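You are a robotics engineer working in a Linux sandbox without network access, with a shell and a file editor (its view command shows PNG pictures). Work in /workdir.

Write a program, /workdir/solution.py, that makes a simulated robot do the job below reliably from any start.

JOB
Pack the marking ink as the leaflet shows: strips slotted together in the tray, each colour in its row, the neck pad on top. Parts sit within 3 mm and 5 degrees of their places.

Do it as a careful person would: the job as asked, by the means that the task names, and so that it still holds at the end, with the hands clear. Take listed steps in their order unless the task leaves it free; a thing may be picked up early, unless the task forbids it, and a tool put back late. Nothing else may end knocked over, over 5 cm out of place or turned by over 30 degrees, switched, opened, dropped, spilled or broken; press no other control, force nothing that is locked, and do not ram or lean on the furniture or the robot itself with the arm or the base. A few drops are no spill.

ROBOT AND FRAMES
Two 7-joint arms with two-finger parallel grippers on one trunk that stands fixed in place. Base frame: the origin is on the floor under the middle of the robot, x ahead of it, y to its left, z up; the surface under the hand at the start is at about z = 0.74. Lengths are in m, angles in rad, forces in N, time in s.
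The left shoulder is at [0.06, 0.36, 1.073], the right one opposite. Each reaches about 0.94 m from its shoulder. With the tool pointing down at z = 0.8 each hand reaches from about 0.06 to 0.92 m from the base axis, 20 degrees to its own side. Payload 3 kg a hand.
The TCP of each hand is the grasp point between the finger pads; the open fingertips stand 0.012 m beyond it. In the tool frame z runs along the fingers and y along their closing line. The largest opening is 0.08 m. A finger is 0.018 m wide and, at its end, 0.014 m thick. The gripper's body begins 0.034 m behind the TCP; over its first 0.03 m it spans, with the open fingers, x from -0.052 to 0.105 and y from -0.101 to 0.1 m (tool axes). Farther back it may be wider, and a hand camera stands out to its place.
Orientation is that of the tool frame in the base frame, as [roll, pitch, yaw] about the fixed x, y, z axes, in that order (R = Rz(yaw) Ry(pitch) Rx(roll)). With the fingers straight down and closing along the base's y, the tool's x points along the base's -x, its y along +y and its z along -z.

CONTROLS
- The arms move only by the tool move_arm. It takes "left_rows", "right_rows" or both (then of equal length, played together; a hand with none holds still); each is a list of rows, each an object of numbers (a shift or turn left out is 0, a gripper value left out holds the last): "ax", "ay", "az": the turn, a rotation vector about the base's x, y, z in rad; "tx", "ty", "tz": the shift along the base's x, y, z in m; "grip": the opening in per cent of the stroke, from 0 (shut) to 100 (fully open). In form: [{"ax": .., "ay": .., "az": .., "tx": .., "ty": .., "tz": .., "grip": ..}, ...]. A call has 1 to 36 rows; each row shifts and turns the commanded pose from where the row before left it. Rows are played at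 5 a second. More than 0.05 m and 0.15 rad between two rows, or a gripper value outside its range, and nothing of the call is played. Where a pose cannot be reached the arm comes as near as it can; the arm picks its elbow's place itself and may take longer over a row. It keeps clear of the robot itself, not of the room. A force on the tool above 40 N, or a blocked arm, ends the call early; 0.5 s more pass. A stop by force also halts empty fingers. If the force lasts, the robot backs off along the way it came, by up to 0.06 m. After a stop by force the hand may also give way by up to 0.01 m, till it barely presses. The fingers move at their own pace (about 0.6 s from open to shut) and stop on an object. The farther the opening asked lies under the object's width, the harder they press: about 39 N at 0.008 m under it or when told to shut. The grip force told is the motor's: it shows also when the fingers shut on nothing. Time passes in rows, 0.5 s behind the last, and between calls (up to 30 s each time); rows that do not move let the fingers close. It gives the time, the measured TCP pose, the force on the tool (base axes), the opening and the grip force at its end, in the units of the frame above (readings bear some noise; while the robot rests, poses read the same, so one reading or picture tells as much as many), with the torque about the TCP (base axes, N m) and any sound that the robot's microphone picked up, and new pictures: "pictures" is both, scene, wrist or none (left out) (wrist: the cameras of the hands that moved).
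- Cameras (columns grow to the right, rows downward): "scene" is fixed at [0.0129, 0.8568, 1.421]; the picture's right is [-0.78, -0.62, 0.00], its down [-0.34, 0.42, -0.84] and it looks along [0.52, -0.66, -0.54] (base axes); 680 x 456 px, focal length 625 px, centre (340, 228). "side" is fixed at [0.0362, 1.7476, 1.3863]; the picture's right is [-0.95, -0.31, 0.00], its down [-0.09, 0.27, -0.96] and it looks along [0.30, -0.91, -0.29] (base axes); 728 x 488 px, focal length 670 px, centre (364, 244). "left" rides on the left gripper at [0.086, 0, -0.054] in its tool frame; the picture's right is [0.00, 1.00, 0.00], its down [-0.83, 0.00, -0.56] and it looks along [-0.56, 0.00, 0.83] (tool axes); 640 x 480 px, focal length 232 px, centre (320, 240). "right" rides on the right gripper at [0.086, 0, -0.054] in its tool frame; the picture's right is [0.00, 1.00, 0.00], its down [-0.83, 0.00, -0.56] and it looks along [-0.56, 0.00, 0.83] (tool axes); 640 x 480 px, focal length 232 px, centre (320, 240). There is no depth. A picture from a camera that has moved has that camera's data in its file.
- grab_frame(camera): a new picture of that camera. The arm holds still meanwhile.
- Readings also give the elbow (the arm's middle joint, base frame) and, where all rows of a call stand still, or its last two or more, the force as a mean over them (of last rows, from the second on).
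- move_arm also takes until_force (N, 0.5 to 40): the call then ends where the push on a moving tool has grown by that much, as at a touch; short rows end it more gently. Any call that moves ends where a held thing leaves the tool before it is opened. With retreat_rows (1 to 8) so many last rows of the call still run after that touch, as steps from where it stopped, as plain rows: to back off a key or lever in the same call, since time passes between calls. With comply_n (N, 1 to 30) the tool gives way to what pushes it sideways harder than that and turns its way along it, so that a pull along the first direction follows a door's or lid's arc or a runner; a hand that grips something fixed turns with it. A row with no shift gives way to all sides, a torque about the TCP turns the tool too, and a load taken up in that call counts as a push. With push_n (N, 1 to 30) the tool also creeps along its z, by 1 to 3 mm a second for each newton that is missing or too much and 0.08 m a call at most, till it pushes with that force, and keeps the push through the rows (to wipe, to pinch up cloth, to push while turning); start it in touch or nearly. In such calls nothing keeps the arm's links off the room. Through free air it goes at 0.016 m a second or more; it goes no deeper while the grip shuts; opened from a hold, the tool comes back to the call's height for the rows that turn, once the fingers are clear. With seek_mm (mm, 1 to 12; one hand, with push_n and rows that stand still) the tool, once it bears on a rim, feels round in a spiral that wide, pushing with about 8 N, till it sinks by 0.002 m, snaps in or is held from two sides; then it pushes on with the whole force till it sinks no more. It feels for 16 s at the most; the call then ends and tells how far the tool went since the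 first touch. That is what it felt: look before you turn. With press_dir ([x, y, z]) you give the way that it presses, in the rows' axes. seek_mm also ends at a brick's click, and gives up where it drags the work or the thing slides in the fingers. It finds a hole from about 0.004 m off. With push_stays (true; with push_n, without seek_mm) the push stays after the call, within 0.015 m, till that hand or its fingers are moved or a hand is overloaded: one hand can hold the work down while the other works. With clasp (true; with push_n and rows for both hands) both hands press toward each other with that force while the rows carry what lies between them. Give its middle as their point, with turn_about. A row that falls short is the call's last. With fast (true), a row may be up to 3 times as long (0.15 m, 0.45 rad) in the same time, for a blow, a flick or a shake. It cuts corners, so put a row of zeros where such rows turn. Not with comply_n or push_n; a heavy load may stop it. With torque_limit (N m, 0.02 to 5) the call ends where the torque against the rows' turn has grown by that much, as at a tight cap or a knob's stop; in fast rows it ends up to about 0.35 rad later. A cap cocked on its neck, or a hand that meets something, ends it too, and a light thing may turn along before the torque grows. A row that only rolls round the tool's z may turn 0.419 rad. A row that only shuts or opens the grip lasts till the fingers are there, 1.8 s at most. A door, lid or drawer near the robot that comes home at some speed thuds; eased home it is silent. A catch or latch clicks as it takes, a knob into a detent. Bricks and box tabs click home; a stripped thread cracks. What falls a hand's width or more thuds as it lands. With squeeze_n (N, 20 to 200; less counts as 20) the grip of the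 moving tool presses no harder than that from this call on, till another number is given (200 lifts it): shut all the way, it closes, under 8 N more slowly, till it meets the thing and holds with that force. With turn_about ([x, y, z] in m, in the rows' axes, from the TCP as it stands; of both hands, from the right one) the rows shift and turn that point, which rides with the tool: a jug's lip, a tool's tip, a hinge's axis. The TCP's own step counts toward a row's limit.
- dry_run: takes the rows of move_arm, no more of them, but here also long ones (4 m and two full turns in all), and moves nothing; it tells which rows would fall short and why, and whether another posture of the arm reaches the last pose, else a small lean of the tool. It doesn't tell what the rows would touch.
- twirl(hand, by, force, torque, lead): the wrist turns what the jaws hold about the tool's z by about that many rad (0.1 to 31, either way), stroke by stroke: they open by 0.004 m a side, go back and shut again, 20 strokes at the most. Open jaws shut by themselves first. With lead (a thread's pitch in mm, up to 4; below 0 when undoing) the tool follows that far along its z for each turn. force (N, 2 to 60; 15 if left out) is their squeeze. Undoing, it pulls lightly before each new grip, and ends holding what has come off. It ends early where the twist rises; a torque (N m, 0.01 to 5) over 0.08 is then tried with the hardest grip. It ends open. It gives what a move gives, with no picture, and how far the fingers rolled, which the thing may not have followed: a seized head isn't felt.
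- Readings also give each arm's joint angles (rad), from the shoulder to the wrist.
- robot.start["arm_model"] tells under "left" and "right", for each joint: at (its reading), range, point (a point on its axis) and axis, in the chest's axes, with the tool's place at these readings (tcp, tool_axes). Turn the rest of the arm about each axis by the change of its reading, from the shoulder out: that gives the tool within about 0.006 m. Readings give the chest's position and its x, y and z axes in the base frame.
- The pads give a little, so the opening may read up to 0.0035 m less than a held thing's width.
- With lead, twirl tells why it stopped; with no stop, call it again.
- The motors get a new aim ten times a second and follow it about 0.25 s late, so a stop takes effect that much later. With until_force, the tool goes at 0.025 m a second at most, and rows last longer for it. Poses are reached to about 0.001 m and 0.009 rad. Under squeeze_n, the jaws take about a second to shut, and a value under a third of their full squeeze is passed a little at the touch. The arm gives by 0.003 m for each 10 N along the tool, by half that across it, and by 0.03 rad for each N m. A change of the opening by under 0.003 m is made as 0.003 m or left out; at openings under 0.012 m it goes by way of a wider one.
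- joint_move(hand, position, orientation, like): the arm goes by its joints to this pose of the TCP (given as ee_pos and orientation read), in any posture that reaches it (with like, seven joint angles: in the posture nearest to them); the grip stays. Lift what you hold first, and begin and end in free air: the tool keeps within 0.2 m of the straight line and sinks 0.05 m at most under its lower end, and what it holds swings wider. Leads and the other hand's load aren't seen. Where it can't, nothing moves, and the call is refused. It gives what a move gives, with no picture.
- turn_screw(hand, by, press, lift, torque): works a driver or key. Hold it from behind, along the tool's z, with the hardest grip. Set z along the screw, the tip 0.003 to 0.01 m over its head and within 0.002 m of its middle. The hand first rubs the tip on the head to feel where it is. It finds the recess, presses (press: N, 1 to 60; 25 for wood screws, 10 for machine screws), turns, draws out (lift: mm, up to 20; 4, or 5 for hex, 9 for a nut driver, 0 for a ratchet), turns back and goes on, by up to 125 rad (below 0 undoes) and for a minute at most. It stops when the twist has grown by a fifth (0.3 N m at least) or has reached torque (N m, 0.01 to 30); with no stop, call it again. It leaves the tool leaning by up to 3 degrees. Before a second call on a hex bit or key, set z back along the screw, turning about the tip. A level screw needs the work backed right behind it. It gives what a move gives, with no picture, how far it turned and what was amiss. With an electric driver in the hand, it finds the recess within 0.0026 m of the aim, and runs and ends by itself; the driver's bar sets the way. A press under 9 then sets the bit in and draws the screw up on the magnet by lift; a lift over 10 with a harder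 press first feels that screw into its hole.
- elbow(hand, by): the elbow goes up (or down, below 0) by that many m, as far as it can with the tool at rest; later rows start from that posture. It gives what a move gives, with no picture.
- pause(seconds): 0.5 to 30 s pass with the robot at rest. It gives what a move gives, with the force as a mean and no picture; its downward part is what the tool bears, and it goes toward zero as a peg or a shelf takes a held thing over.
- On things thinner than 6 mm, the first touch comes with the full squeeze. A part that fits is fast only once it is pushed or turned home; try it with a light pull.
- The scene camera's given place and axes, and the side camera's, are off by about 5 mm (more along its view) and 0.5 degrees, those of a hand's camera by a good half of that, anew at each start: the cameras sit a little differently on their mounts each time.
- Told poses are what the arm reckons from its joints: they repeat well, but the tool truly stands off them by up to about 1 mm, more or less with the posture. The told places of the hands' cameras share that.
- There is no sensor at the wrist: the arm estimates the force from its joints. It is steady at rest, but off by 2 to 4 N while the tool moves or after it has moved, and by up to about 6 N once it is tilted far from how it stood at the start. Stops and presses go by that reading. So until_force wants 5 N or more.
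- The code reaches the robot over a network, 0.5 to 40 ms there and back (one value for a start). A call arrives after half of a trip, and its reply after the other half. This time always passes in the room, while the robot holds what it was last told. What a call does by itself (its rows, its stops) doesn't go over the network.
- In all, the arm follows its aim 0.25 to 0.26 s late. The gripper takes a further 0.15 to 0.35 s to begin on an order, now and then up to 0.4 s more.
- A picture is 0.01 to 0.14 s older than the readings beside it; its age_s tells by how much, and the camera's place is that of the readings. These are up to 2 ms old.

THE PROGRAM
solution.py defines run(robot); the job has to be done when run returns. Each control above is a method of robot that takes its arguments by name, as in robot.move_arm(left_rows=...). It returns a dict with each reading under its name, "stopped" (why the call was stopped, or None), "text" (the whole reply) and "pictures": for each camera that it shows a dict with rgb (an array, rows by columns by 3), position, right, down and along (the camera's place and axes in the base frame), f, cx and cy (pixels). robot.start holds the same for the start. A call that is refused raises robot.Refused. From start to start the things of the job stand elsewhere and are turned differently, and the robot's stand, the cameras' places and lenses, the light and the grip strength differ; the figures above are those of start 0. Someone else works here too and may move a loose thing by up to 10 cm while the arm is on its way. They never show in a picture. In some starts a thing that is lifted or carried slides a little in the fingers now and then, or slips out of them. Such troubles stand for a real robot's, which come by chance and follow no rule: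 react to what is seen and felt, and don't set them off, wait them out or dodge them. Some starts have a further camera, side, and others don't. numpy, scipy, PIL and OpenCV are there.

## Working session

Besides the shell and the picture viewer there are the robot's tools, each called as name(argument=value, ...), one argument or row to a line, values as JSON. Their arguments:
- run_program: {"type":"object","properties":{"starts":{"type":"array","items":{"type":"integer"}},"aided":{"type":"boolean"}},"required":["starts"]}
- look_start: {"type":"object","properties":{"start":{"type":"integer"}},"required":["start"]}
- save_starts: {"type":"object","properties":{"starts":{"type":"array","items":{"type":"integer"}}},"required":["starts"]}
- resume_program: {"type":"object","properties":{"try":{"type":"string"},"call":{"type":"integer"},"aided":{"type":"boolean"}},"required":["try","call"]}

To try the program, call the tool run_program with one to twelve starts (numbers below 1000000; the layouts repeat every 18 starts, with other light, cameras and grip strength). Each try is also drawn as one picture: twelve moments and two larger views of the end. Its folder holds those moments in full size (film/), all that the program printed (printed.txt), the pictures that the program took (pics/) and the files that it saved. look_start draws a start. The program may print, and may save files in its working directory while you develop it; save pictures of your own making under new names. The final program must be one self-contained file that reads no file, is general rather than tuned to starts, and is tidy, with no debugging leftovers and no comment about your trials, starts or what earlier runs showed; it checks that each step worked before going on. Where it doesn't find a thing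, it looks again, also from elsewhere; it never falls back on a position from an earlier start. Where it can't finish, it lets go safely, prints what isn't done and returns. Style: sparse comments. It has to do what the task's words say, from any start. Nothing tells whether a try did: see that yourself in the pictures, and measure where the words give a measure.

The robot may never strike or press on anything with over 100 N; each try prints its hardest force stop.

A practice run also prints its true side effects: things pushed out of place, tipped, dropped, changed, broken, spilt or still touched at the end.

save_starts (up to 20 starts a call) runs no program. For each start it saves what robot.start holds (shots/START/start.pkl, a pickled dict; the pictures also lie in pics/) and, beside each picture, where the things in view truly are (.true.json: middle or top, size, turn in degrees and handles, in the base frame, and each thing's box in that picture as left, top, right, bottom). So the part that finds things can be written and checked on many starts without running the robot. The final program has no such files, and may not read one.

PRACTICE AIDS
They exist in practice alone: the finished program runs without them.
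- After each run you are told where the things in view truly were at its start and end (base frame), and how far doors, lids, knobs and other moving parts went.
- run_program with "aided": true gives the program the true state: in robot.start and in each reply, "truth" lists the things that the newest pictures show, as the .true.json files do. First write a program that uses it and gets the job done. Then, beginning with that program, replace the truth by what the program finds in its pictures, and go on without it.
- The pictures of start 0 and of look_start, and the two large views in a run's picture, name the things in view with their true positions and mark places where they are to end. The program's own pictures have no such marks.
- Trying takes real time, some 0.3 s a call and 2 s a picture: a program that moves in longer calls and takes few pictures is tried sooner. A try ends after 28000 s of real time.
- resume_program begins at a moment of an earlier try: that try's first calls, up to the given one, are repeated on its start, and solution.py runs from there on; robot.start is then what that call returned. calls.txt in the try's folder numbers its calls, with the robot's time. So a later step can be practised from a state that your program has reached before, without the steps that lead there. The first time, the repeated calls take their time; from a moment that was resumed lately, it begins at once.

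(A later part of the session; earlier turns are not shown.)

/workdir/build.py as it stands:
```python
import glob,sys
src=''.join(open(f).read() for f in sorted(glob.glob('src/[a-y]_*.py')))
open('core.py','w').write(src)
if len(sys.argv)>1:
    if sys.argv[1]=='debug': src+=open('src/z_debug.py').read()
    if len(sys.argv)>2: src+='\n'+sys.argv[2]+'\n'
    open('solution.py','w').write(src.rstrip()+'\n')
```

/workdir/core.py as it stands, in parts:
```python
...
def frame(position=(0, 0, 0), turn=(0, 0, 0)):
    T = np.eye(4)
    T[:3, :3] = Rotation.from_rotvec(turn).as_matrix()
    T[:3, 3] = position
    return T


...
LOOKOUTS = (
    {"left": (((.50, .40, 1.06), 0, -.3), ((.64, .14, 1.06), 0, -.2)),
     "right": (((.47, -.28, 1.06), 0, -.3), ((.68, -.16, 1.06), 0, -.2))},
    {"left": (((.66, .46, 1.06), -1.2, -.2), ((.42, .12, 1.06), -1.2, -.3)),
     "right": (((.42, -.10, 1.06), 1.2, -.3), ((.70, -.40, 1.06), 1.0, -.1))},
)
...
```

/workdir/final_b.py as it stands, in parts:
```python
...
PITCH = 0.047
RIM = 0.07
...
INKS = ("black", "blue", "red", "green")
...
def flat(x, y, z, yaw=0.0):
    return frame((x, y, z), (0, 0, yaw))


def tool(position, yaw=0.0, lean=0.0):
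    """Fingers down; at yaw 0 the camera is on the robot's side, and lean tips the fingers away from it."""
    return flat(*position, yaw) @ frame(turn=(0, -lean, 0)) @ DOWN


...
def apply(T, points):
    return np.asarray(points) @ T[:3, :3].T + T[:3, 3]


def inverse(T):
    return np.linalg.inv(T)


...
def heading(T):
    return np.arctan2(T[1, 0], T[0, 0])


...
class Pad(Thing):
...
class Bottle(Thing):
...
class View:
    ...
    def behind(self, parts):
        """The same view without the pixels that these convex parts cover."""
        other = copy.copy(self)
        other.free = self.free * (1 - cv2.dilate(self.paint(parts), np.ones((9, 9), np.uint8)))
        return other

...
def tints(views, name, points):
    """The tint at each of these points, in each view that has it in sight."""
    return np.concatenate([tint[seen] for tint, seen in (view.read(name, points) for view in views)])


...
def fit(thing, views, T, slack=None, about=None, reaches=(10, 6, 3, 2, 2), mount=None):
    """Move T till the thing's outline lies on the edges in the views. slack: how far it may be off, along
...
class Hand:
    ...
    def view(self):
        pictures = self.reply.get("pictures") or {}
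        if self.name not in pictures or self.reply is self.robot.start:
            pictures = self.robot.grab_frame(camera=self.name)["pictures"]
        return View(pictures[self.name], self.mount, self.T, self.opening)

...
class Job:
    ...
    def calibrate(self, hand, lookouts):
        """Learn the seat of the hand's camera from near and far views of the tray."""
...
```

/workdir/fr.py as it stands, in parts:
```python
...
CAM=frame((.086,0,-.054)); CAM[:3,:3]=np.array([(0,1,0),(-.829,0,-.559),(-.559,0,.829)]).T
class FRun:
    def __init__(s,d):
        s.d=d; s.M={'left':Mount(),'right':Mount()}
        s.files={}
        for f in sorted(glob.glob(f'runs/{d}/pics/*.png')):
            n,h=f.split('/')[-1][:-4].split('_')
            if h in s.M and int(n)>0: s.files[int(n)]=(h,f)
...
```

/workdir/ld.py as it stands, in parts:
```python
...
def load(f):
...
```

```bash
cd /workdir && sed -n 286,382p src/f_job.py; cat d052.txt | head -30; cat chk2.py
```

```text
    def hand_over(self, giver, targets):
        thing, taker = giver.load, self.other(giver)
        for grasp, T in self.meetings(giver, thing, giver.grasp, targets, .01)[:10]:
            self.make_way(giver)
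            if self.can_go(giver, T @ giver.grasp.T):
                views, pose = [self.move(giver, T @ giver.grasp.T, look=True)], T @ grasp.T
                if self.can_go(taker, backed(pose, .06), pose):
                    break
        else:
            raise Trouble(f"the {thing.name} can't be passed to the other hand")
        for side in (-.07, .07):
            lookout = pose @ frame((0, side, -.07))
            if clearance(lookout, .08, giver.bulk) > .012 and self.can_go(taker, lookout):
                views.append(self.move(taker, lookout, opening=.08, look=True))
        opening = grasp.wide + .008
        views.append(self.move(taker, backed(pose, .06), opening=opening, look=True))
        model = copy.copy(thing)
        if thing.tint == "card":
            model.astray = True
        swung = [giver.T @ frame(turn=(0, angle, 0)) @ inverse(giver.grasp.T) for angle in np.linspace(-.6, .6, 7)]
        match = max((fit(model, views, T, (.005, .002, .005, .1, .15, .05), giver.T, (24, 16, 10, 6, 3, 2, 2))
                     for T in swung), key=lambda match: match.merit)
        if not (giver.holding and match.good):
            raise Trouble(f"the {thing.name} does not show in the fingers")
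        giver.grasp, pose = giver.grasp._replace(T=inverse(match.T) @ giver.T), match.T @ grasp.T
        if not room_for(giver.grasp, grasp, .004):
            return
        taker.go(backed(pose, .03))
        if taker.feel(pose) > .002:
            raise Trouble(f"something is in the way at the {thing.name}")
        taker.seize(thing, grasp, pose)
        self.active, giver.load = giver, None
        giver.grip(min(giver.grasp.wide + .008, .08))
        giver.go(backed(giver.aim, .06))
        self.make_way(taker)

    def check_grasp(self, hand, view):
        """Measure how the load now sits in the fingers."""
        thing, T = hand.load, view.tool @ inverse(hand.grasp.T)
        if not hand.holding:
            raise Trouble(f"the {thing.name} has left the hand")
        if isinstance(thing, Strip):
            view = view.behind([other.body for other in self.bench.things()])
            match = fit(thing, [view], T, (.002, .001, 0, 0, 0, .005), view.tool, (20, 10, 5, 3))
            if match.clash > .6:
                hand.grasp = hand.grasp._replace(use="hold")
                raise Trouble(f"the {thing.name} sits askew in the fingers")
            T = T @ frame(((inverse(T) @ match.T)[0, 3], 0, 0))
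        elif isinstance(thing, Pad):
            match = fit(thing, [view], T, (.003, .002, .002, .01, .02, .01), view.tool)
            T = match.T if match.good else T
        hand.grasp = hand.grasp._replace(T=inverse(T) @ view.tool)

    def viewpoint(self, hand, T):
        """From where to look at the load and its place: a little aside, where the load would hide too much."""
        over = carried(T @ hand.grasp.T, hand.load, hand.grasp)
        aside = {Pad: -.06 * T[:3, 0], Strip: .045 * over[:3, 0] * (1, 1, 0)}.get(type(hand.load), np.zeros(3))
        for part in (1, .6, .3):
            there = moved(over, *aside * part)
            if hand.stretch(there) < .711 and clearance(there, .04, self.bench.obstacles()) > .01:
                return there
        return over

    def put(self, hand, T, anchor=None):
        """Carry the load to the pose T, which moves with the anchor; let it down, let go and look."""
        bench, thing = self.bench, hand.load
        if thing.tint == "card":
            thing.astray = False
        view = self.travel(hand, self.viewpoint(hand, T), look=True)
        self.check_grasp(hand, view)
        if anchor:
            at = inverse(anchor.T) @ T
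            bench.refresh(anchor, hand.unmasked(view), .01)
            T = anchor.T @ at
        pose = T @ hand.grasp.T
        over = carried(pose, thing, hand.grasp)
        via = [over] if apart(over, hand.aim) > .006 else []
        hand.go(*via, moved(pose, dz=thing.entry + .018))
        for nudge in NUDGES:
            if nudge.any():
                hand.go(moved(hand.aim, dz=.008), moved(pose, *T[:3, :3] @ nudge + (0, 0, early + .005)))
            early = hand.feel(moved(pose, *T[:3, :3] @ nudge - (0, 0, .003)))
            if early < thing.leeway - .013 * nudge.any():
                break
        else:
            # A strip that has caught swings in the fingers; the other hand has to take it afresh.
            hand.grasp = hand.grasp._replace(use="hold" if isinstance(thing, Strip) else hand.grasp.use)
            raise Trouble(f"the {thing.name} does not go down to its place")
        self.release(hand, hand.grasp.narrow)
        thing.T = T
        if early > .01 and anchor and thing is not bench.pad:
            self.press_home(hand, thing, pose, early)
        return hand.go(over, look=True)

    @staticmethod
    def press_home(hand, thing, pose, early):
500 648 94 82 625 97 671 91 654 141 648 94 641 47 705 157 658 164 611 171 651 118 698 112 605 124 645 72 692 65 598 77 638 24
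501 679 134 -178 678 157 680 110 632 132 679 133 726 135 750 136 748 182 751 88 703 135 700 181 704 87 657 86 654 179 656 132 611 85
502 650 -22 -91 626 -21 673 -22 651 25 650 -21 649 -69 698 48 651 49 605 50 650 2 698 2 604 3 697 -46 650 -44 603 -44 603 -90
503 663 212 -91 640 212 687 211 664 259 663 212 663 164 664 282 617 283 711 282 711 234 664 235 617 235 709 188 617 189 663 189 663 141
504 625 145 6 622 168 627 122 578 140 624 145 672 151 701 105 696 153 691 199 654 102 643 194 646 149 607 97 596 190 602 143 550 184
505 536 174 109 514 167 558 182 551 130 536 174 521 218 469 226 557 255 512 242 528 197 572 212 484 182 543 153 586 167 499 136 558 107
506 733 81 -87 710 79 756 82 731 127 733 80 735 33 729 152 777 154 683 149 732 105 685 101 779 106 734 57 687 54 783 59 737 10
507 749 8 92 773 8 726 7 750 -40 749 7 747 55 794 80 700 77 746 78 796 32 748 32 701 30 702 -18 749 -16 797 -14 799 -62
508 558 -44 -83 535 -47 582 -41 564 -91 553 2 558 -44 599 30 504 21 550 25 510 -27 557 -21 601 -15 562 -67 609 -61 514 -73 520 -119
509 680 40 96 657 36 704 42 676 86 680 39 686 -8 626 105 673 109 720 114 631 58 679 62 724 68 637 12 730 22 682 17 736 -26
"""Range of the worst bottle's offset that the rounded truth allows; the strips narrow the tray's pose."""
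import numpy as np,sys
rng=np.random.default_rng(0)
for line in open(sys.argv[1]):
    v=np.array(line.split(),float); n=int(v[0]); N=4000
    c=v[1:3]+rng.uniform(-.5,.5,(N,1,2)); a=np.radians(v[3]+rng.uniform(-.5,.5,(N,1))); P=v[4:].reshape(-1,2)+rng.uniform(-.5,.5,(N,15,2))-c
    Q=np.stack([P[...,0]*np.cos(a)+P[...,1]*np.sin(a),P[...,1]*np.cos(a)-P[...,0]*np.sin(a)],-1); Q*=-np.sign(Q[0,5,0]); q=Q.mean(0)
    G=np.r_[[(0,23.5*np.sign(y)) for y in q[:2,1]],[(47*round(x/47),0) for x in q[2:5,0]],np.c_[np.repeat([-70.5,-23.5,23.5,70.5],3)[:10],47*np.round(q[5:,1]/47)]]
    e=np.linalg.norm(Q-G,axis=2); w=np.exp(-(e[:,:5]**2).sum(1)/2/.6**2); w/=w.sum(); m=e[:,5:].max(1); k=e[:,5:].mean(0).argmax()
    mu=w@m; print(n,'worst %.1f +-%.1f'%(mu,np.sqrt(w@(m-mu)**2)),'P(>3)=%.2f'%(w@(m>3)),G[5+k],(w@(Q-G)[:,5+k]).round(1))
```

```bash
cd /workdir && for s in 504 508; do tail -45 runs/052_start$s/calls.txt | cut -c1-150; ls runs/052_start$s/pics | tail -32 | tr '\n' ' '; echo; done
```

```text
310 602.4 s move_arm
311 606.6 s move_arm
312 606.6 s dry_run
313 609.8 s move_arm
314 609.8 s dry_run
315 612.0 s move_arm
316 612.0 s dry_run
317 614.1 s move_arm
318 614.2 s dry_run
319 616.3 s move_arm
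320 616.4 s dry_run
321 618.9 s move_arm
322 620.0 s dry_run
323 625.0 s move_arm
324 626.6 s move_arm
325 628.5 s move_arm
326 629.7 s move_arm
327 631.5 s move_arm
328 631.6 s dry_run
329 635.5 s move_arm
330 637.1 s move_arm
331 639.9 s move_arm
332 641.0 s move_arm
333 642.2 s move_arm
334 642.2 s dry_run
335 647.8 s move_arm
336 647.8 s dry_run
337 649.9 s move_arm
338 650.0 s dry_run
339 652.1 s move_arm
340 652.2 s dry_run
341 654.3 s move_arm
342 654.3 s dry_run
343 656.9 s move_arm
344 656.9 s dry_run
345 660.0 s move_arm
346 660.1 s dry_run
347 662.8 s move_arm
348 662.9 s dry_run
349 666.8 s move_arm
350 666.9 s dry_run
351 669.6 s move_arm
352 669.6 s dry_run
353 672.4 s move_arm
354 677.2 s move_arm
365_left.json 365_left.png 367_left.json 367_left.png 369_left.json 369_left.png 371_left.json 371_left.png 375_left.json 375_left.png 380_left.json 380_left.png 382_left.json 382_left.png 384_left.json 384_left.png 386_left.json 386_left.png 388_left.json 388_left.png 390_left.json 390_left.png 392_left.json 392_left.png 394_left.json 394_left.png 396_left.json 396_left.png 398_left.json 398_left.png 400_left.json 400_left.png 
291 549.8 s move_arm
292 554.2 s move_arm
293 554.3 s dry_run
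294 557.6 s move_arm
295 557.6 s dry_run
296 559.8 s move_arm
297 559.8 s dry_run
298 562.0 s move_arm
299 562.0 s dry_run
300 564.1 s move_arm
301 564.2 s dry_run
302 566.7 s move_arm
303 567.5 s dry_run
304 572.0 s move_arm
305 573.4 s move_arm
306 575.3 s move_arm
307 576.5 s move_arm
308 577.8 s move_arm
309 577.9 s dry_run
310 579.9 s move_arm
311 581.5 s move_arm
312 584.4 s move_arm
313 585.5 s move_arm
314 586.6 s move_arm
315 586.7 s dry_run
316 589.2 s move_arm
317 589.3 s dry_run
318 591.4 s move_arm
319 591.4 s dry_run
320 593.6 s move_arm
321 593.6 s dry_run
322 595.7 s move_arm
323 595.8 s dry_run
324 598.3 s move_arm
325 598.4 s dry_run
326 600.5 s move_arm
327 600.5 s dry_run
328 606.1 s move_arm
329 606.1 s dry_run
330 608.9 s move_arm
331 608.9 s dry_run
332 612.8 s move_arm
333 612.9 s dry_run
334 615.6 s move_arm
335 619.4 s move_arm
345_right.json 345_right.png 347_right.json 347_right.png 349_right.json 349_right.png 351_right.json 351_right.png 355_right.json 355_right.png 359_right.json 359_right.png 361_right.json 361_right.png 363_right.json 363_right.png 365_right.json 365_right.png 368_right.json 368_right.png 370_right.json 370_right.png 372_right.json 372_right.png 374_right.json 374_right.png 376_right.json 376_right.png 378_right.json 378_right.png 380_right.json 380_right.png 
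```

```bash
cd /workdir && grep -n "def match_in_cell" -A28 src/*.py | cut -d- -f3- ; grep -n "def locate" -A16 src/e_job.py; grep -n "class Place" -A22 src/e_job.py; grep -n "class Bottle" -A62 src/b_things.py
```

```text
src/e_job.py:263:def match_in_cell(views, bottle, T):
    """The match of a bottle that stands in the tray at about T, from the views that look down on it, or None."""
    cap = apply(T, (0, 0, .092))
    steep = [view for view in views if view.T[2, 3] - cap[2] > .75 * view.distance(cap)]
    if steep and shows_cap(steep, bottle, T):
        match = fit(bottle, steep, T, (.002, .002, 0, 0, 0, 0), reaches=(5, 3, 2, 2))
        return match if match.fair else None
    return None



src/z_debug.py:168:def match_in_cell(views, bottle, T):
    m = _in_cell(views, bottle, T); s = _JOB[0].bench
    if bottle in s.packed:
        tr = _R[0].truth or []; tray = [t for t in tr if 'tray' in t['name']]
        bs = [t for t in tr if 'ink bottle' in t['name'] and np.hypot(*(t['centre'][:2] - T[:2, 3])) < .01]
        true = _v(((np.array(bs[0]['centre']) - tray[0]['centre']) @ T[:3, :3] - (inverse(s.tray.T) @ T)[:3, 3])[:2]) if bs and tray else '[]'
        _say('   measure', bottle.name[:3], _m(m), _v((inverse(T) @ m.T)[:2, 3]) if m else '[]', true, len(views))
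    return m
_wrap(Job, 'inspect', lambda s, r: '' if r else 'sound RESEAT ' + ' '.join(map(_b, s.bench.strays)))

# forced faults while the pad is let down: a sideways error, or a slip just over the tray
_PAD = [0]
_feel = Hand.feel
def _feel2(hand, goal, *a, **k):
    if _PAD[0] and hand.load and hand.load.name == 'neck pad' and goal[2, 3] > TABLE + .06 and not hand.load.on_tray:
        _PAD[0] -= 1; a_, slip = _RNG[0].uniform(0, 6.28), _RNG[0].random() < .3
        _say('   sound FORCED PAD', _R[0].n, 'slip' if slip else 'aside', '%.0f' % np.degrees(a_))
        if slip:
            _feel(hand, moved(goal, dz=_RNG[0].uniform(.012, .04))); hand.grip(.0125); raise Trouble('forced drop')
        early = _feel(hand, goal, *a, **k)
        _go(hand, moved(hand.aim, .0033 * np.cos(a_), .0033 * np.sin(a_), .0005))
        return early
    return _feel(hand, goal, *a, **k)
Hand.feel = _feel2

# go on from a saved job
def _resume(data):
    import base64, io, zlib
    class U(_pickle.Unpickler):
65:    def locate(self, thing, views):
66-        """Find the thing where it was, or else by a search."""
67-        matches = [] if thing.T is None else [fit(thing, views, thing.T)]
68-        if not any(m.good and m.share > .6 for m in matches):
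69-            matches += [fit(thing.at(T), views, T) for T in search(thing, views, self.area, 3)]
70-        best = max((m for m in matches if m.good), key=lambda m: m.merit, default=None)
71-        if best:
72-            thing.T = thing.like(best.T, thing.T)
73-        return best
74-
75-    def refresh(self, thing, view, within):
76-        """Fit a thing anew that should not have moved by more than that."""
77-        match = fit(thing, [view], thing.T)
78-        shift = np.linalg.norm(apply(match.T, thing.hull) - apply(thing.T, thing.hull), axis=1).max()
79-        if not match.good or shift > within:
80-            raise Trouble(f"the {thing.name} is not where it was")
81-        thing.T = match.T
171:class Bottle(Thing):
172-    entry, leeway, room, yaws = STRIP_HEIGHT, .04, .035, [0.0]
173-    turns = np.radians(np.arange(0, 360, 7.5))
174-    parts = [lathe([(.019, 0), (.02, .002), (.02, .052), (.0185, .058), (.015, .0625), (.0095, .0655)]),
175-             lathe([(.0095, .065), (.0095, .078)]), lathe([(.012, .077), (.012, BOTTLE_HEIGHT)])]
176-    hull = lathe([(.02, 0), (.02, .018), (.02, .036), (.02, .055), (.012, .08), (.012, BOTTLE_HEIGHT)], 12)
177-    # By the cap, or last by the body. The steep leans are for far bottles and for those that lie.
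178-    grasps = [Grasp(backed(tool((0, 0, .088), 0, lean), .005 * (abs(lean) > 1.3)), 2 * abs(lean), .024, .038, .032)
179-              for lean in (0, .12, -.15, -.3, -.42, -.6, .6, -.8, .8, 1, -1.2, -1.35, -1.57)]
180-    grasps += [Grasp(tool((0, 0, z), 0, lean), .5 + 2 * abs(lean), .024, .038, .032)
181-               for z, lean in ((.092, -.5), (.094, -.56))]
182-    grasps += [Grasp(backed(tool((0, 0, z), 0, lean), .005), 2 * abs(lean), .04, .054, .048, "stand")
183-               for z, lean in ((.035, -1.57), (.035, 1.57), (.012, -2), (.012, -2.3))]
184-
185-    def __init__(self, ink, T=None):
186-        self.T, self.tint, self.name = T, ink, ink + " bottle"
187-        self.marks = [(ink, lathe([(.007, .095)], 6), 1), (ink, lathe([(.013, .055)], 6), 1),
188-                      (ink, lathe([(.024, .095)], 10), -.8), (ink, lathe([(.032, .055)], 10), -.7)]
189-
190-    @property
191-    def upright(self):
192-        return self.T is None or self.T[2, 2] > .99
193-
194-    @property
195-    def slack(self):
196-        return .05, .05, 0, 0, 0, 0 if self.upright else .5
197-
198-    @property
199-    def astray(self):
200-        return not self.upright or self.T is not None and self.T[2, 3] > TABLE + .002
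201-
202-    def lying(self):
203-        axis = self.T[:3, 2]
204-        along, across = unit(axis * (1, 1, 0)), unit(np.cross(axis, (0, 0, 1)))
205-        drawn = [] if self.upright else [along, -along]
206-        pushed = [across, -across] if self.middle[2] < TABLE + .024 else []
207-        return unit((0, 0, 1) - axis[2] * axis), .02, apply(self.T, grid([0], [0], (.025, .045))), drawn, pushed
208-
209-    def judged(self, points, eye):
210-        """The pale label hides the outline of the body, and from above that of the foot too."""
211-        return (points[:, 2] > .048) | (points[:, 2] < .004) & (np.hypot(*eye[:2]) > .47 * eye[2])
212-
213-
214-def tipped(tilt, height):
215-    """The pose of a bottle that is tilted by that angle, with its shoulder at that height over the origin."""
216-    return frame((0, 0, height), (0, tilt, 0)) @ frame((0, 0, -.055))
217-
218-
219-class FallenBottle(Bottle):
220-    """What the search looks for when a bottle no longer stands on the table."""
221-    yaws = np.radians(np.arange(0, 360, 15))
222-    lies = [tipped(np.radians(tilt), height) for tilt, height in (
223-        (90, .02), (90, .045), (90, .09), (90, .12), (65, .045), (65, .095), (30, .065), (30, .11),
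224-        (0, .065), (0, .125))]
225-
226-    def __init__(self, ink, lie):
227-        super().__init__(ink)
228-        self.lie = lie
229-        self.marks = [(name, apply(lie, grid([0], ys, zs)), weight) for name, ys, zs, weight in (
230-            (ink, [0], (.06, .07, .08, .09), 1), (ink, (-.012, .012), [.052], .8), (ink, [0], [.115], -.4),
231-            (ink, (-.024, .024), (.075, .09), -.8), ("bare", (-.01, .01), (.003, .02, .035), -.4))]
232-
233-
```

```bash
cd /workdir && cat > t119.py <<'E'
from fr import *
import sys
for dd in sorted(glob.glob(sys.argv[1])):
    dd=dd.split('/')[-1]; R=FRun(dd); tray=R.calibrate(); groups=[[]]
    for n in list(R.files)[::-1][:60]:
        v=R.view(n)
        if v.tool[2,3]<.92: groups.append([])
        else: groups[-1].append((n,v))
    print(dd)
    T0=tray.T
    for gi,g in enumerate([g for g in groups if len(g)>=4][:3]):
        last=[v for n,v in g]; pad=Pad(); tray.T=T0; pad.T=tray.T@flat(0,0,RIM)
        for _ in range(2):
            tray.T=fit(tray,[v.behind([pad.body]) for v in last] if gi==0 else last,tray.T).T; pad.T=tray.T@flat(0,0,RIM)
        cap=lambda x:apply(tray.T,[(x,0,.095)])
        if tints(last,'green',cap(-.0705)).mean()>.5 or tints(last,'blue',cap(.0235)).mean()>.5: tray.T=tray.T@flat(0,0,0,np.pi)
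        out=[]
        for k,ink in enumerate(INKS):
            for y in (-PITCH,0,PITCH):
                T=tray.T@flat(PITCH*(k-1.5),y,.004); b=Bottle(ink,T); b.judged=lambda p,e:p[:,2]>.082
                m=fit(b,last,T,(.003,.003,0,0,0,0),reaches=(5,3,2,2)); o=1000*(inverse(T)@m.T)[:2,3]
                out.append('%4.1f,%4.1f'%tuple(o) if m.hits>15 else '   nan   ')
        print('  ',g[-1][0],g[0][0],(tray.T[:2,3]*1000).round(1),'%.2f'%np.degrees(heading(tray.T)),' | '.join(out))
E
python build.py >/dev/null; python t119.py 'runs/052_start50[0-4]' > o1.txt & python t119.py 'runs/052_start50[5-9]' > o2.txt; wait; cat o1.txt o2.txt; cmp solution.py final_b.py; python chk2.py d052.txt
```

```text
052_start500
   300 317 [647.3  93.2] -97.52 -0.9, 0.6 | -0.3, 0.9 |  0.8, 1.9 | -0.6, 1.0 | -0.2, 0.6 | -0.3, 0.6 |  0.1, 0.5 | -0.9, 0.1 |  0.2, 1.0 | -0.1, 1.4 |  1.0, 0.3 | -0.0, 0.3
   269 285 [647.6  93.6] -97.56 -0.8, 0.2 | -0.0, 0.7 |  1.3, 1.6 | -0.9, 0.8 |  0.1, 0.9 |  0.0, 0.4 | -0.2, 0.4 | -1.2, 0.1 |  0.2, 0.7 |  0.1, 1.3 |  0.8, 0.2 |  0.0,-0.0
052_start501
   353 370 [679.5 133.3] -178.14  0.4, 0.6 | -0.2, 0.3 |  0.7, 0.8 |  1.7, 0.2 | -0.2,-0.4 |  0.5, 0.5 |  0.8, 0.9 |  0.1, 1.2 |  0.9,-0.2 | -0.1,-0.3 |  0.1, 1.0 | -0.2,-0.3
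   324 338 [679.  133.3] -178.02 -0.2, 0.8 | -0.6, 0.5 |  0.5, 1.0 |  1.0, 0.2 | -0.9,-0.2 |  0.0, 0.6 |  0.2, 0.9 | -0.4, 1.1 |  0.5,-0.3 | -0.5,-0.4 | -0.2, 1.2 | -0.4,-0.6
   233 261 [679.6 133.1] -178.15  0.5, 0.9 | -0.2, 0.5 |  1.4, 0.8 |  1.2, 0.5 | -0.5,-0.3 |  1.1, 0.8 |  0.5, 1.0 |    nan    |  1.2,-0.3 |    nan    |    nan    |    nan   
052_start502
   296 313 [649.8 -21.3] -90.90 -1.1, 0.9 | -0.9, 0.1 | -0.7,-0.4 | -1.0, 0.4 | -0.5,-0.2 | -0.9, 0.5 | -0.4, 0.6 | -1.4, 0.0 | -0.5, 0.7 | -1.2, 1.0 | -0.2,-0.1 | -0.0, 0.4
   266 281 [649.5 -21.6] -90.98 -1.4, 1.3 | -0.9, 0.4 | -0.8,-0.1 | -1.5, 1.0 | -1.2, 0.3 | -1.6, 0.9 | -0.7, 1.2 | -1.9, 0.5 | -1.0, 1.1 | -1.6, 1.4 | -0.8, 0.4 | -0.5, 1.0
052_start503
   298 317 [663.2 211.5] -90.73 -0.3,-0.1 |  0.2,-0.5 | -0.0, 0.1 |  1.2, 0.3 |  0.1, 0.3 |  0.5, 0.1 |  0.1, 0.5 | -0.2,-0.2 | -0.3,-1.3 | -0.6,-0.5 |  0.9, 0.5 |  0.1,-0.5
   269 284 [662.9 211.7] -90.59 -0.3, 0.3 |  0.1, 0.1 |  0.3, 0.5 |  1.1, 0.8 |  0.2, 0.9 |  0.6, 0.4 |  0.2, 1.0 |  0.1, 0.2 |  0.0,-1.0 | -0.8,-0.3 |  0.6, 0.7 |  0.1,-0.3
052_start504
   382 400 [625.6 146.1] -173.66 -1.1, 1.1 | -0.6, 0.6 |  0.3, 1.7 |  0.3, 0.7 |  2.7,-1.5 |  0.4,-0.3 |  1.2,-0.7 |  0.6,-0.0 |  0.3,-1.2 |  0.5, 0.0 |  0.0,-0.3 |  0.6,-0.3
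   351 367 [625.2 146.1] -173.49 -1.7, 1.2 | -1.2, 0.6 | -0.2, 1.7 | -0.9, 0.6 |  1.5,-1.6 | -0.7,-0.3 |  0.3,-0.8 | -0.4,-0.2 | -0.5,-1.3 | -0.1,-0.3 | -0.6,-0.6 | -0.0,-0.4
   240 281 [624.5 145.7] 6.61    nan    |    nan    |    nan    |    nan    |    nan    |    nan    |    nan    |    nan    |    nan    |    nan    |    nan    |    nan   
052_start505
   330 349 [535.7 173.9] -71.18  0.0, 0.3 | -1.2,-0.5 |  0.1,-0.5 | -1.0, 0.3 | -1.5,-0.3 | -0.9,-1.1 |  0.0,-0.2 | -1.2,-0.7 | -0.7,-1.5 | -0.8, 0.1 | -0.0,-0.8 |  0.4,-1.4
   300 315 [535.3 174.6] -71.17  0.5, 0.6 | -0.7,-0.0 |  0.6,-0.2 | -0.3, 0.5 | -1.0,-0.0 | -0.4,-0.8 |  0.7,-0.0 | -0.4,-0.3 | -0.1,-1.1 | -0.2, 0.2 |  0.5,-0.6 |  0.9,-1.1
   273 294 [534.8 174.4] -71.22  0.9, 0.7 | -0.3, 0.1 |  0.7,-0.2 | -0.9, 0.6 | -1.0,-0.2 | -0.2,-0.8 |  0.0, 0.1 | -1.1, 0.1 | -0.2,-1.4 | -1.0, 0.7 |  0.2,-0.1 |    nan   
052_start506
   315 332 [732.1  79.3] -86.90 -0.9, 0.4 | -1.5, 0.1 | -0.7, 0.2 | -0.2, 0.2 | -1.3, 0.3 |  0.6,-0.1 |  0.4,-0.1 |  0.2,-0.2 |  0.5, 1.2 | -0.4,-0.5 |  0.3,-0.0 |  0.5,-1.3
   284 300 [731.6  79.7] -87.00 -0.4, 0.3 | -1.0, 1.2 | -0.2, 0.7 |  0.6, 1.2 | -1.0, 1.7 |  1.1, 0.4 |  0.9, 0.9 |  0.6, 1.5 |  0.9, 1.8 | -0.1, 0.5 |  0.8, 0.4 |  0.9,-0.7
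   270 278 [733.7  79.6] -86.62 -0.5,-0.6 | -0.3, 0.4 | -0.4, 0.5 |    nan    | -1.3, 0.8 |  0.8, 0.0 |  0.5, 0.0 | -0.1, 0.1 |  0.8, 1.2 | -0.5,-0.3 |  0.2, 0.1 |    nan   
052_start507
   316 331 [748.8   6.3] -88.44  0.4, 0.5 | -0.0,-1.6 |  0.3, 0.1 |  0.3,-0.2 | -0.5,-0.7 |  0.9, 0.1 |  0.8,-0.7 | -0.1,-0.4 | -0.2, 0.3 |  0.3,-0.4 |  0.2,-0.5 |  0.3, 0.7
   286 302 [748.6   6.6] -88.44  0.6, 0.8 |  0.2,-1.4 |  0.3, 0.2 |  0.3, 0.0 | -0.4,-0.7 |  1.0, 0.2 |  0.9,-0.6 | -0.2,-0.4 | -0.1, 0.5 |  0.2,-0.6 |  0.0,-0.6 |  0.4, 0.9
   150 157 [747.8   6.6] 91.40    nan    |    nan    |    nan    |    nan    |    nan    |    nan    |    nan    |    nan    |    nan    |    nan    |    nan    |    nan   
052_start508
   361 380 [558.3 -43.1] -83.35 -0.6,-0.0 |  1.2,-0.3 |  1.3, 1.0 |  0.7, 1.0 |  0.3, 0.7 | -0.1,-1.4 |  0.1,-0.4 | -0.4, 0.1 | -0.3, 0.8 | -0.3, 0.2 | -0.1,-0.9 |  0.6,-0.9
   331 347 [558.2 -43.6] -83.34 -1.1,-0.0 |  0.7, 0.1 |  1.2, 1.5 |  0.2, 1.5 |  0.6, 1.2 |  0.0,-1.0 | -0.3,-0.0 | -0.9, 0.7 | -0.6, 0.9 | -0.5, 0.8 | -0.4,-0.7 |  0.2,-0.7
   306 324 [558.1 -43.3] -83.25 -1.2, 0.1 |  0.6,-0.2 |    nan    | -0.1, 0.9 | -0.5, 0.9 | -0.5,-1.7 | -0.6,-0.5 | -1.1, 0.0 | -0.4, 0.2 | -0.9, 0.4 | -0.8,-1.1 |    nan   
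052_start509
   371 387 [681.2  39.2] -83.70 -0.2,-0.0 |  0.6, 0.3 |  0.8, 0.7 |  0.2,-0.2 |  0.7, 0.5 |  0.6,-0.4 | -1.0, 0.3 | -0.6,-1.1 | -0.2,-0.2 |  1.3, 0.1 |  1.2,-0.1 |  1.5, 0.6
   341 356 [681.   39.5] -83.69 -0.3, 0.0 |  0.5, 0.5 |  0.6, 0.9 |  0.4, 0.0 |  1.1, 1.0 |  0.9,-0.1 | -0.8, 0.8 |  0.0,-0.6 |  0.3, 0.0 |  1.2, 0.3 |  1.0,-0.2 |  1.3, 0.6
   317 335 [680.9  39.6] -83.70 -0.2, 0.1 |  0.5, 0.6 |  0.8, 1.0 |  0.5,-0.0 |  1.1, 1.1 |  0.9, 0.0 | -0.8, 0.9 |  0.1,-0.6 |  2.1, 0.2 |  1.4, 0.3 |  1.2,-0.2 |  1.3, 0.8
500 worst 1.7 +-0.3 P(>3)=0.00 [23.5  0. ] [-1.3  0.2]
501 worst 1.6 +-0.3 P(>3)=0.00 [-70.5  47. ] [0.1 1.2]
502 worst 2.1 +-0.3 P(>3)=0.00 [ 70.5 -47. ] [-1.4  1.4]
503 worst 1.5 +-0.3 P(>3)=0.00 [-23.5 -47. ] [1.  0.4]
504 worst 2.6 +-0.3 P(>3)=0.12 [-23.5  -0. ] [ 2.  -1.6]
505 worst 2.2 +-0.3 P(>3)=0.01 [23.5 47. ] [-0.5 -2. ]
506 worst 2.0 +-0.4 P(>3)=0.00 [23.5 47. ] [0.7 1.9]
507 worst 1.5 +-0.2 P(>3)=0.00 [-23.5  47. ] [0.8 0.8]
508 worst 3.1 +-0.5 P(>3)=0.55 [-70.5  47. ] [1.8 2.5]
509 worst 1.8 +-0.3 P(>3)=0.00 [70.5 47. ] [0.6 1.4]
```

```bash
cd /workdir && grep -l "measure" runs/*/printed.txt | wc -l; grep -h "measure" runs/04[0-9]*/printed.txt | tail -5; cat > t120.py <<'E'
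import glob,re,numpy as np
rows=[]
for f in sorted(glob.glob('runs/*/printed.txt')):
    L=[l for l in open(f) if ' measure ' in l]
    for l in L:
        b=re.findall(r'\[([^\]]*)\]',l)
        if len(b)>=2 and b[-1].strip() and b[-2].strip():
            try:
                m=np.array(b[-2].replace(',',' ').split(),float); t=np.array(b[-1].replace(',',' ').split(),float)
                if len(m)==2 and len(t)==2: rows.append((f,m,t))
            except Exception as e: pass
print(len(rows), sorted(set(r[0].split('/')[1][:3] for r in rows)))
M=np.array([r[1] for r in rows]); T=np.array([r[2] for r in rows])
print(M[:3],T[:3])
s=1000 if abs(M).max()<.1 else 1
M*=s;T*=s
print('true std',T.std(0),'err std',(M-T).std(0))
t=np.linalg.norm(T,axis=1); m=np.linalg.norm(M,axis=1)
for th in (1.5,1.8,2,2.3,2.6,3): print(th,(t>th).sum(),(m>th).sum())
for i in np.argsort(-t)[:20]: print(rows[i][0],M[i].round(1),T[i].round(1),m[i].round(2),t[i].round(2))
E
python t120.py
```

```text
1
0 []
[] []Traceback (most recent call last):
  File "/workdir/t120.py", line 15, in <module>
    s=1000 if abs(M).max()<.1 else 1
              ~~~~~~~~~~^^
    return umr_maximum(a, axis, None, out, keepdims, initial, where)
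ValueError: zero-size array to reduction operation maximum which has no identity
```

```bash
cd /workdir && grep -l "measure" runs/*/printed.txt; grep -h "measure" runs/*/printed.txt | head -5; sed -n 1,167p src/z_debug.py | cut -c1-220
```

```text
runs/008_start12/printed.txt
Not done: stopped in row 3 (right hand): the held thing left the tool; the commanded pose is now the measured one


# ==== development only ====
import pickle as _pickle, traceback as _tb, time as _time
_TXT = [None]
def _say(*a):
    print(*a, file=_TXT[0], flush=True)
def _p(T):
    return 'None' if T is None else '(%.4f,%.4f,%.4f,%.1f)' % (*T[:3, 3], np.degrees(heading(T)))
class _Rec:
    def __init__(s, robot):
        s.robot, s.start, s.Refused = robot, robot.start, robot.Refused
        s.f = open('log.pkl', 'wb'); s.n = 0; s.clock = 0; s.truth = robot.start.get('truth')
        s.dump('start', {}, robot.start)
    def dump(s, name, kw, r):
        if isinstance(r, dict):
            r = dict(r)
            if r.get('pictures'):
                r['pictures'] = {k: {**p, 'rgb': cv2.imencode('.png', np.asarray(p['rgb']), [cv2.IMWRITE_PNG_COMPRESSION, 1])[1]} for k, p in r['pictures'].items()}
        _pickle.dump((name, kw, r), s.f); s.f.flush()
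    def __getattr__(s, name):
        def call(**kw):
            s.n += 1; s.last = name
            try:
                r = getattr(s.robot, name)(**kw)
            except s.Refused as e:
                s.dump(name, kw, str(e)); _say('   refused', name, str(e)[:200]); raise
            s.dump(name, kw, r); s.clock = r.get('clock', s.clock); s.truth = r.get('truth') or s.truth
            if name == 'dry_run' and 'every row is in reach' not in r['text']: _say('   dry:', r['text'][:200])
            if r.get('stopped') and "row's line" not in r['stopped']: _say('   stop:', s.n, s.clock, r['stopped'][:100])
            for w in ('thud', 'click', 'crack'):
                if w in r.get('text', ''): _say('   sound', s.n, w)
            return r
        return call
def _wrap(cls, name, show):
    f = getattr(cls, name)
    def g(self, *a, **k):
        try:
            r = f(self, *a, **k)
        except Trouble as e:
            if not getattr(e, 'told', 0): _say('!! TROUBLE', _R[0].n, _R[0].clock, name, e); e.told = 1
            raise
        t = show(self, r, *a, **k)
        if t: _say('%d %.0fs %s %s' % (_R[0].n, _R[0].clock, name, t))
        return r
    setattr(cls, name, g)
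_R = [None]
def _m(m): return 'none' if not m else 's%.2f c%.2f h%d' % (m.share, m.clash, m.hits)
def _v(x): return '[' + ' '.join('%.1f' % (1000 * a) for a in x) + ']'
def _held(job, hand):
    tr = [t for t in _R[0].truth or [] if t['name'].split()[0] == hand.load.name.split()[0]]
    T = hand.T @ inverse(hand.grasp.T); c = apply(T, [0, 0, .048 if 'bottle' in hand.load.name else .033])
    t = min(tr, key=lambda t: np.linalg.norm(t['centre'] - c), default=None)
    return '' if not t or np.linalg.norm(t['centre'] - c) > .05 else ' true %s tilt %s' % (_v((t['centre'] - c) @ hand.T[:3, :3]), t['tilt'])
_LAST = [None, None]
_fit = fit
def fit(thing, views, T, *a, **k):
    _LAST[0] = _fit(thing, views, T, *a, **k); _LAST[1] = T
    return _LAST[0]
def _b(b): return '%s%.3f,%.3f' % (b.name[:3], *b.middle[:2]) + ('' if not b.astray else '!z%.3f,t%.0f,h%.0f' % (b.middle[2], np.degrees(np.arccos(min(b.T[2, 2], 1))), np.degrees(np.arctan2(b.T[1, 2], b.T[0, 2]))))
_wrap(Bench, 'locate', lambda s, r, thing, views, *a: '%s %s %s' % (thing.name, _p(thing.T), _m(r)))
_refresh = Bench.refresh
def _refresh2(s, thing, view, within):
    try: _refresh(s, thing, view, within)
    finally: _say('%d %.0fs refresh %s %s %s d%.1f' % (_R[0].n, _R[0].clock, thing.name, _p(_LAST[0].T), _m(_LAST[0]), 1000 * apart(_LAST[0].T, _LAST[1])))
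Bench.refresh = _refresh2
_wrap(Job, 'calibrate', lambda s, r, hand, far: '%s %s %.2f' % (hand.name, _v(twist(hand.mount.T)), hand.mount.swell))
_wrap(Bench, 'take_stock', lambda s, r, *v: '%s %s' % (r, ' '.join(map(_b, s.strays))))
_wrap(Bench, 'read_leaflet', lambda s, r, v: str(r))
_wrap(Job, 'choose', lambda s, r, *a, **k: None if not r else '== %s %s grasp %.2f lean %.2f/%.2f roll %.2f pick %.3f put %.3f' % (r.hand.name, r.thing.name, r.grasp.cost / 2, -np.arcsin(r.pick[2, 0]), -np.arcsin((r.pick
_wrap(Job, 'check_grasp', lambda s, r, hand, view: '%s %s %s' % (hand.load.name, _m(_LAST[0]), _v(twist(inverse(view.tool) @ _LAST[0].T @ inverse(_LAST[1]) @ view.tool))) + ' w%.1f' % (hand.opening * 1000) + _held(s, han
_wrap(Job, 'seated', lambda s, r, place, thing, view: '%s %s' % (place.name, r))
_wrap(Job, 'centre_pad', lambda s, r, place: 'seated neck pad %s %s' % (r, _v(twist(inverse(s.bench.tray.T) @ s.bench.pad.like(s.bench.pad.T, s.bench.tray.T)))))
_wrap(Hand, 'feel', lambda s, r, *a, **k: '%.1f F%s' % (r * 1000, s.reply[s.name + '_contact_force']))
_wrap(Job, 'set_down', lambda s, r, hand, T: 'RELAY %s' % _p(T))
_wrap(Job, 'make_room', lambda s, r, thing: 'RELAY room for %s' % _b(thing))
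_wrap(Job, 'hand_over', lambda s, r, giver, t: 'HANDOVER postponed' if giver.load else 'HANDOVER from %s %s moved %s cost %.1f' % (giver.name, _m(_LAST[0]), _v(twist(inverse(_LAST[1]) @ _LAST[0].T)), s.other(giver).grasp
_wrap(Job, 'drag', lambda s, r, *a, **k: 'SHOVE %s %s %s' % (r, a[1:], k) if r else '')
_wrap(Job, 'survey', lambda s, r, spot: 'odd: ' + str([(t['name'][:5], t['centre'], t['yaw'], t['tilt']) for t in _R[0].truth or [] if t['tilt'] > 2]) + ' seen ' + ' '.join(map(_b, s.bench.strays)) + (' pad ' + _p(s.benc
_wrap(Job, 'lay_down', lambda s, r: '' if r is None else 'RELAY laid down at %s' % r)
_wrap(Hand, 'settle', lambda s, r: 'UNWOUND %s' % np.round(s.reply[s.name + '_joint angles'], 1) if _R[0].last == 'joint_move' else '')
for _n in ('step', 'prepare', 'withdraw', 'put_back'): _wrap(Job, _n, lambda *a, **k: None)
_run = run
def run(robot, out='dbg.txt', rec=_Rec):
    _TXT[0] = open(out, 'w'); _R[0] = rec(robot)
    try:
        _run(_R[0])
    except Exception:
        _say(_tb.format_exc()); raise
    _say('END', _R[0].n, _R[0].clock)

# forced drops for stress tests: _DROPS = {kind: chance}
_DROPS, _MAX, _UPTO, _SKIP = {}, 3, 99, ()
_RNG, _COUNT, _WHEN, _FRESH = [None], [0], [0], [True]
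_pick, _go, _step = Job.pick, Hand.go, Job.step
def _pick2(job, plan):
    if _RNG[0] is None: _RNG[0] = np.random.default_rng(int(np.asarray(_R[0].start['pictures'].get('left', {'rgb': 1})['rgb']).sum()))
    _WHEN[0] = 0
    if (_FRESH[0] or plan.thing.name == 'neck pad') and _COUNT[0] < _MAX and _RNG[0].random() < _DROPS.get(plan.thing.name.split()[1], 0) and not job.bench.strays:
        _WHEN[0] = 1 if _RNG[0].random() < .55 else 2
    _FRESH[0] = False
    if _FORCE[0] and _WHEN[0] and 'bottle' in plan.thing.name:
        _WHEN[0] = 0; _pick(job, plan); hand = plan.hand; _COUNT[0] += 1
        spot = next(T for T in job.bench.free_spots(.11) + job.bench.free_spots(.07) if hand.strain(tool(T[:3, 3] + (0, 0, .15))) < 1)
        job.move(hand, tool(spot[:3, 3] + (0, 0, .15), hand.coordinates(hand.aim)[5], .5)); hand.grip(.05)
        _say('   sound FORCED DROP', _R[0].n); raise Trouble('forced drop')
    return _pick(job, plan)
def _go2(hand, *goals, **k):
    if hand.load and _WHEN[0]:
        _WHEN[0] -= 1
        if not _WHEN[0]:
            _COUNT[0] += 1
            poses = [hand.aim]
            for goal in goals: poses += hand.between(poses[-1], goal) + [goal]
            rows = hand.rows(poses)[:33]; j = int(min(len(rows) - 1, 10) * _RNG[0].random()); rows[j]['grip'] = hand.grasp.width / .0008 + 20
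            _say('   sound FORCED DROP', _R[0].n, hand.load.name, j, len(rows))
            hand.send(rows[:j + 3]); hand.aim = hand.T
            raise Trouble('forced drop')
    return _go(hand, *goals, **k)
def _step2(job, places):
    if len(job.bench.packed) >= _UPTO:
        job.bench.stages = [s for s in job.bench.stages if all(p.part for p in s)]; return True
    r = _step(job, places)
    _FRESH[0] = _FRESH[0] or r
    return r
Job.pick, Hand.go, Job.step = _pick2, _go2, _step2

# force a push or a wipe on a lying bottle, once for each bottle
_FORCE = [None]
_choose = Job.choose
def _choose2(job, things, targets=None, **k):
    if _FORCE[0] and len(things) and any(t.astray for t in things) and not getattr(job, 'forced', 0) == _COUNT[0]:
        job.forced = _COUNT[0]; st = next(t for t in things if t.astray); ly = Bottle.lying
        Bottle.lying = lambda s: (*ly(s)[:3], *([[], ly(s)[4]] if _COUNT[0] % 2 else [ly(s)[3], []]))
        _say('   sound FORCE MOVE', _COUNT[0] % 2, _b(st))
        try: r = job.drag(st, 0)
        finally: Bottle.lying = ly
        if r: raise Trouble('forced drop')
    return _choose(job, things, targets, **k)
Job.choose = _choose2
for _n in ('push', 'wipe'): _wrap(Hand, _n, lambda s, r, start, way: 'SHOVE way %s' % _v(way))

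_SLIDE = [0]
_seize = Hand.seize
def _seize2(hand, thing, grasp, pose):
    if _SLIDE[0] and not thing.astray and not any(h is not hand and h.load for h in _JOB[0].hands) and _RNG[0].random() < _SLIDE[0] and len(_SLIDE) < 4:
        d = .004 if thing.name == 'neck pad' else _RNG[0].uniform(.007, .013); _SLIDE.append(1)
        _say('   sound FORCED SLIDE', _R[0].n, thing.name, '%.1f' % (d * 1000))
        _go(hand, moved(hand.aim, dz=d)); pose = moved(pose, dz=d)
    return _seize(hand, thing, grasp, pose)
Hand.seize = _seize2
_JOB = [None]; _init = Job.__init__
def _init2(job, robot): _init(job, robot); _JOB[0] = job
Job.__init__ = _init2
_wrap(Job, 'put', lambda *a, **k: None)

# forced errors of the tray's pose before a put
_BIAS = [0]
_refresh3 = Bench.refresh
def _refresh4(s, thing, view, within):
    _refresh3(s, thing, view, within)
    if _BIAS[0] and thing is s.tray and s.held and len(_BIAS) < 5 and _RNG[0].random() < _BIAS[0]:
        a = _RNG[0].uniform(0, 6.28); _BIAS.append(1); thing.T = thing.T @ flat(.0038 * np.cos(a), .0038 * np.sin(a), 0)
        _say('   sound FORCED BIAS', _R[0].n, s.held.name, '%.0f' % np.degrees(a))
Bench.refresh = _refresh4

_in_cell = match_in_cell
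```

```bash
cd /workdir && sed -i "s#runs/\*/printed.txt#runs/*/dbg.txt#" t120.py && grep -l " measure " runs/*/dbg.txt | wc -l; python t120.py
```

```text
59
890 ['027', '028', '038', '043', '044', '045', '046', '048', '050']
[[ 0.3  0.9]
 [ 0.4  0.2]
 [-1.1  0.7]] [[ 0.   1.2]
 [ 0.5  0.2]
 [-1.1  1.1]]
true std [0.85590352 0.7646311 ] err std [0.5753858  0.48737632]
1.5 164 111
1.8 80 56
2 44 32
2.3 24 15
2.6 13 7
3 3 4
runs/043_start272/dbg.txt [3.9 2.4] [4.1 2.4] 4.58 4.75
runs/043_start272/dbg.txt [ 4.6 -0.3] [ 4.5 -0.2] 4.61 4.5
runs/038_start255/dbg.txt [-3.   0.4] [-3.1 -0.1] 3.03 3.1
runs/048_start418/dbg.txt [1.3 1.5] [2.  2.1] 1.98 2.9
runs/048_start418/dbg.txt [1.4 1.7] [2.  2.1] 2.2 2.9
runs/048_start418/dbg.txt [1.2 1.5] [2.  2.1] 1.92 2.9
runs/043_start272/dbg.txt [ 2.7 -1.2] [ 2.2 -1.7] 2.95 2.78
runs/045_start407/dbg.txt [2.1 1.4] [2.1 1.8] 2.52 2.77
runs/046_start415/dbg.txt [-0.9  1.6] [-1.9  2. ] 1.84 2.76
runs/046_start421/dbg.txt [2.3 0.1] [2.7 0.4] 2.3 2.73
runs/050_start435/dbg.txt [-1.1 -2. ] [-1.6 -2.2] 2.28 2.72
runs/045_start409/dbg.txt [-2.3 -0.2] [-2.7 -0. ] 2.31 2.7
runs/028_start260/dbg.txt [-0.5  1.5] [-1.4  2.3] 1.58 2.69
runs/044_start280/dbg.txt [-0.5 -0.1] [-2.5 -0.7] 0.51 2.6
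runs/044_start280/dbg.txt [-0.8 -0. ] [-2.5 -0.7] 0.8 2.6
runs/044_start280/dbg.txt [ 1.6 -1.3] [ 1.5 -2.1] 2.06 2.58
runs/050_start436/dbg.txt [0.1 1.1] [0.9 2.4] 1.1 2.56
runs/043_start272/dbg.txt [3.1 0. ] [ 2.5 -0.3] 3.1 2.52
runs/044_start285/dbg.txt [ 0.2 -2.3] [-0.6 -2.4] 2.31 2.47
runs/048_start418/dbg.txt [-1.   1.3] [0.6 2.4] 1.64 2.47
```

```bash
cd /workdir && cat > t121.py <<'E'
"""surveys and grips in the tray, from a final-build run's picture poses"""
from fr import *
import sys
for dd in sorted(glob.glob(sys.argv[1])):
    dd=dd.split('/')[-1]; R=FRun(dd); out=[]; low=0; prev=False
    for n,(h,f) in R.files.items():
        p=json.load(open(f[:-4]+'.json'))
        u,_,vt=np.linalg.svd(np.c_[p['right'],p['down'],p['along']]); C=frame(p['position']); C[:3,:3]=u@vt; T=C@inverse(CAM)
        spot=[s for L in LOOKOUTS for s in L[h] if np.linalg.norm(T[:3,3]-s[0])<.012]
        if spot and not prev: out.append(n)
        prev=bool(spot)
    print(dd[-3:],'look-rounds at pictures',out,'last',n)
E
python t121.py 'runs/052_*'; ls runs/052_start501; head -c 600 runs/052_start501/pics/020_*.json
```

```text
500 look-rounds at pictures [2] last 317
501 look-rounds at pictures [2, 233] last 370
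502 look-rounds at pictures [2] last 313
503 look-rounds at pictures [2] last 317
504 look-rounds at pictures [2, 177] last 400
505 look-rounds at pictures [2, 285] last 349
506 look-rounds at pictures [2, 270] last 332
507 look-rounds at pictures [2, 149] last 331
508 look-rounds at pictures [2, 147, 202, 315] last 380
509 look-rounds at pictures [2, 317] last 387
calls.txt
film
film.png
pics
printed.txt
solution.py
{"position": [0.7097, 0.047, 1.0547], "right": [-0.766, -0.6429, -0.0042], "down": [-0.5342, 0.6329, 0.5604], "along": [-0.3576, 0.4315, -0.8282], "f": 231.7, "cx": 320.0, "cy": 240.0, "age_s": 0.026}
```

```bash
cd /workdir && cat > t122.py <<'E'
"""the pictures just before and after each look round"""
import sys,glob,cv2,numpy as np
rows=[]
for a in sys.argv[1:]:
    d,n=a.split(':'); n=int(n)
    fs=sorted(glob.glob(f'runs/{d}/pics/*.png')); ns=[int(f.split('/')[-1][:3]) for f in fs]; i=ns.index(n); ims=[]
    for f in fs[i-2:i+2]:
        im=cv2.resize(cv2.imread(f),None,fx=.5,fy=.5,interpolation=cv2.INTER_AREA); cv2.putText(im,d[-3:]+' '+f.split('/')[-1][:-4],(3,im.shape[0]-5),0,.5,(0,255,255),1); ims.append(im)
    rows.append(np.hstack(ims))
cv2.imwrite('v/a.png',np.vstack(rows))
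E
python t122.py 052_start501:233 052_start504:177 052_start505:285 052_start506:270 052_start507:149; cp v/a.png v/b.png; python t122.py 052_start508:147 052_start508:202 052_start508:315 052_start509:317
```

```text
(no output)
```

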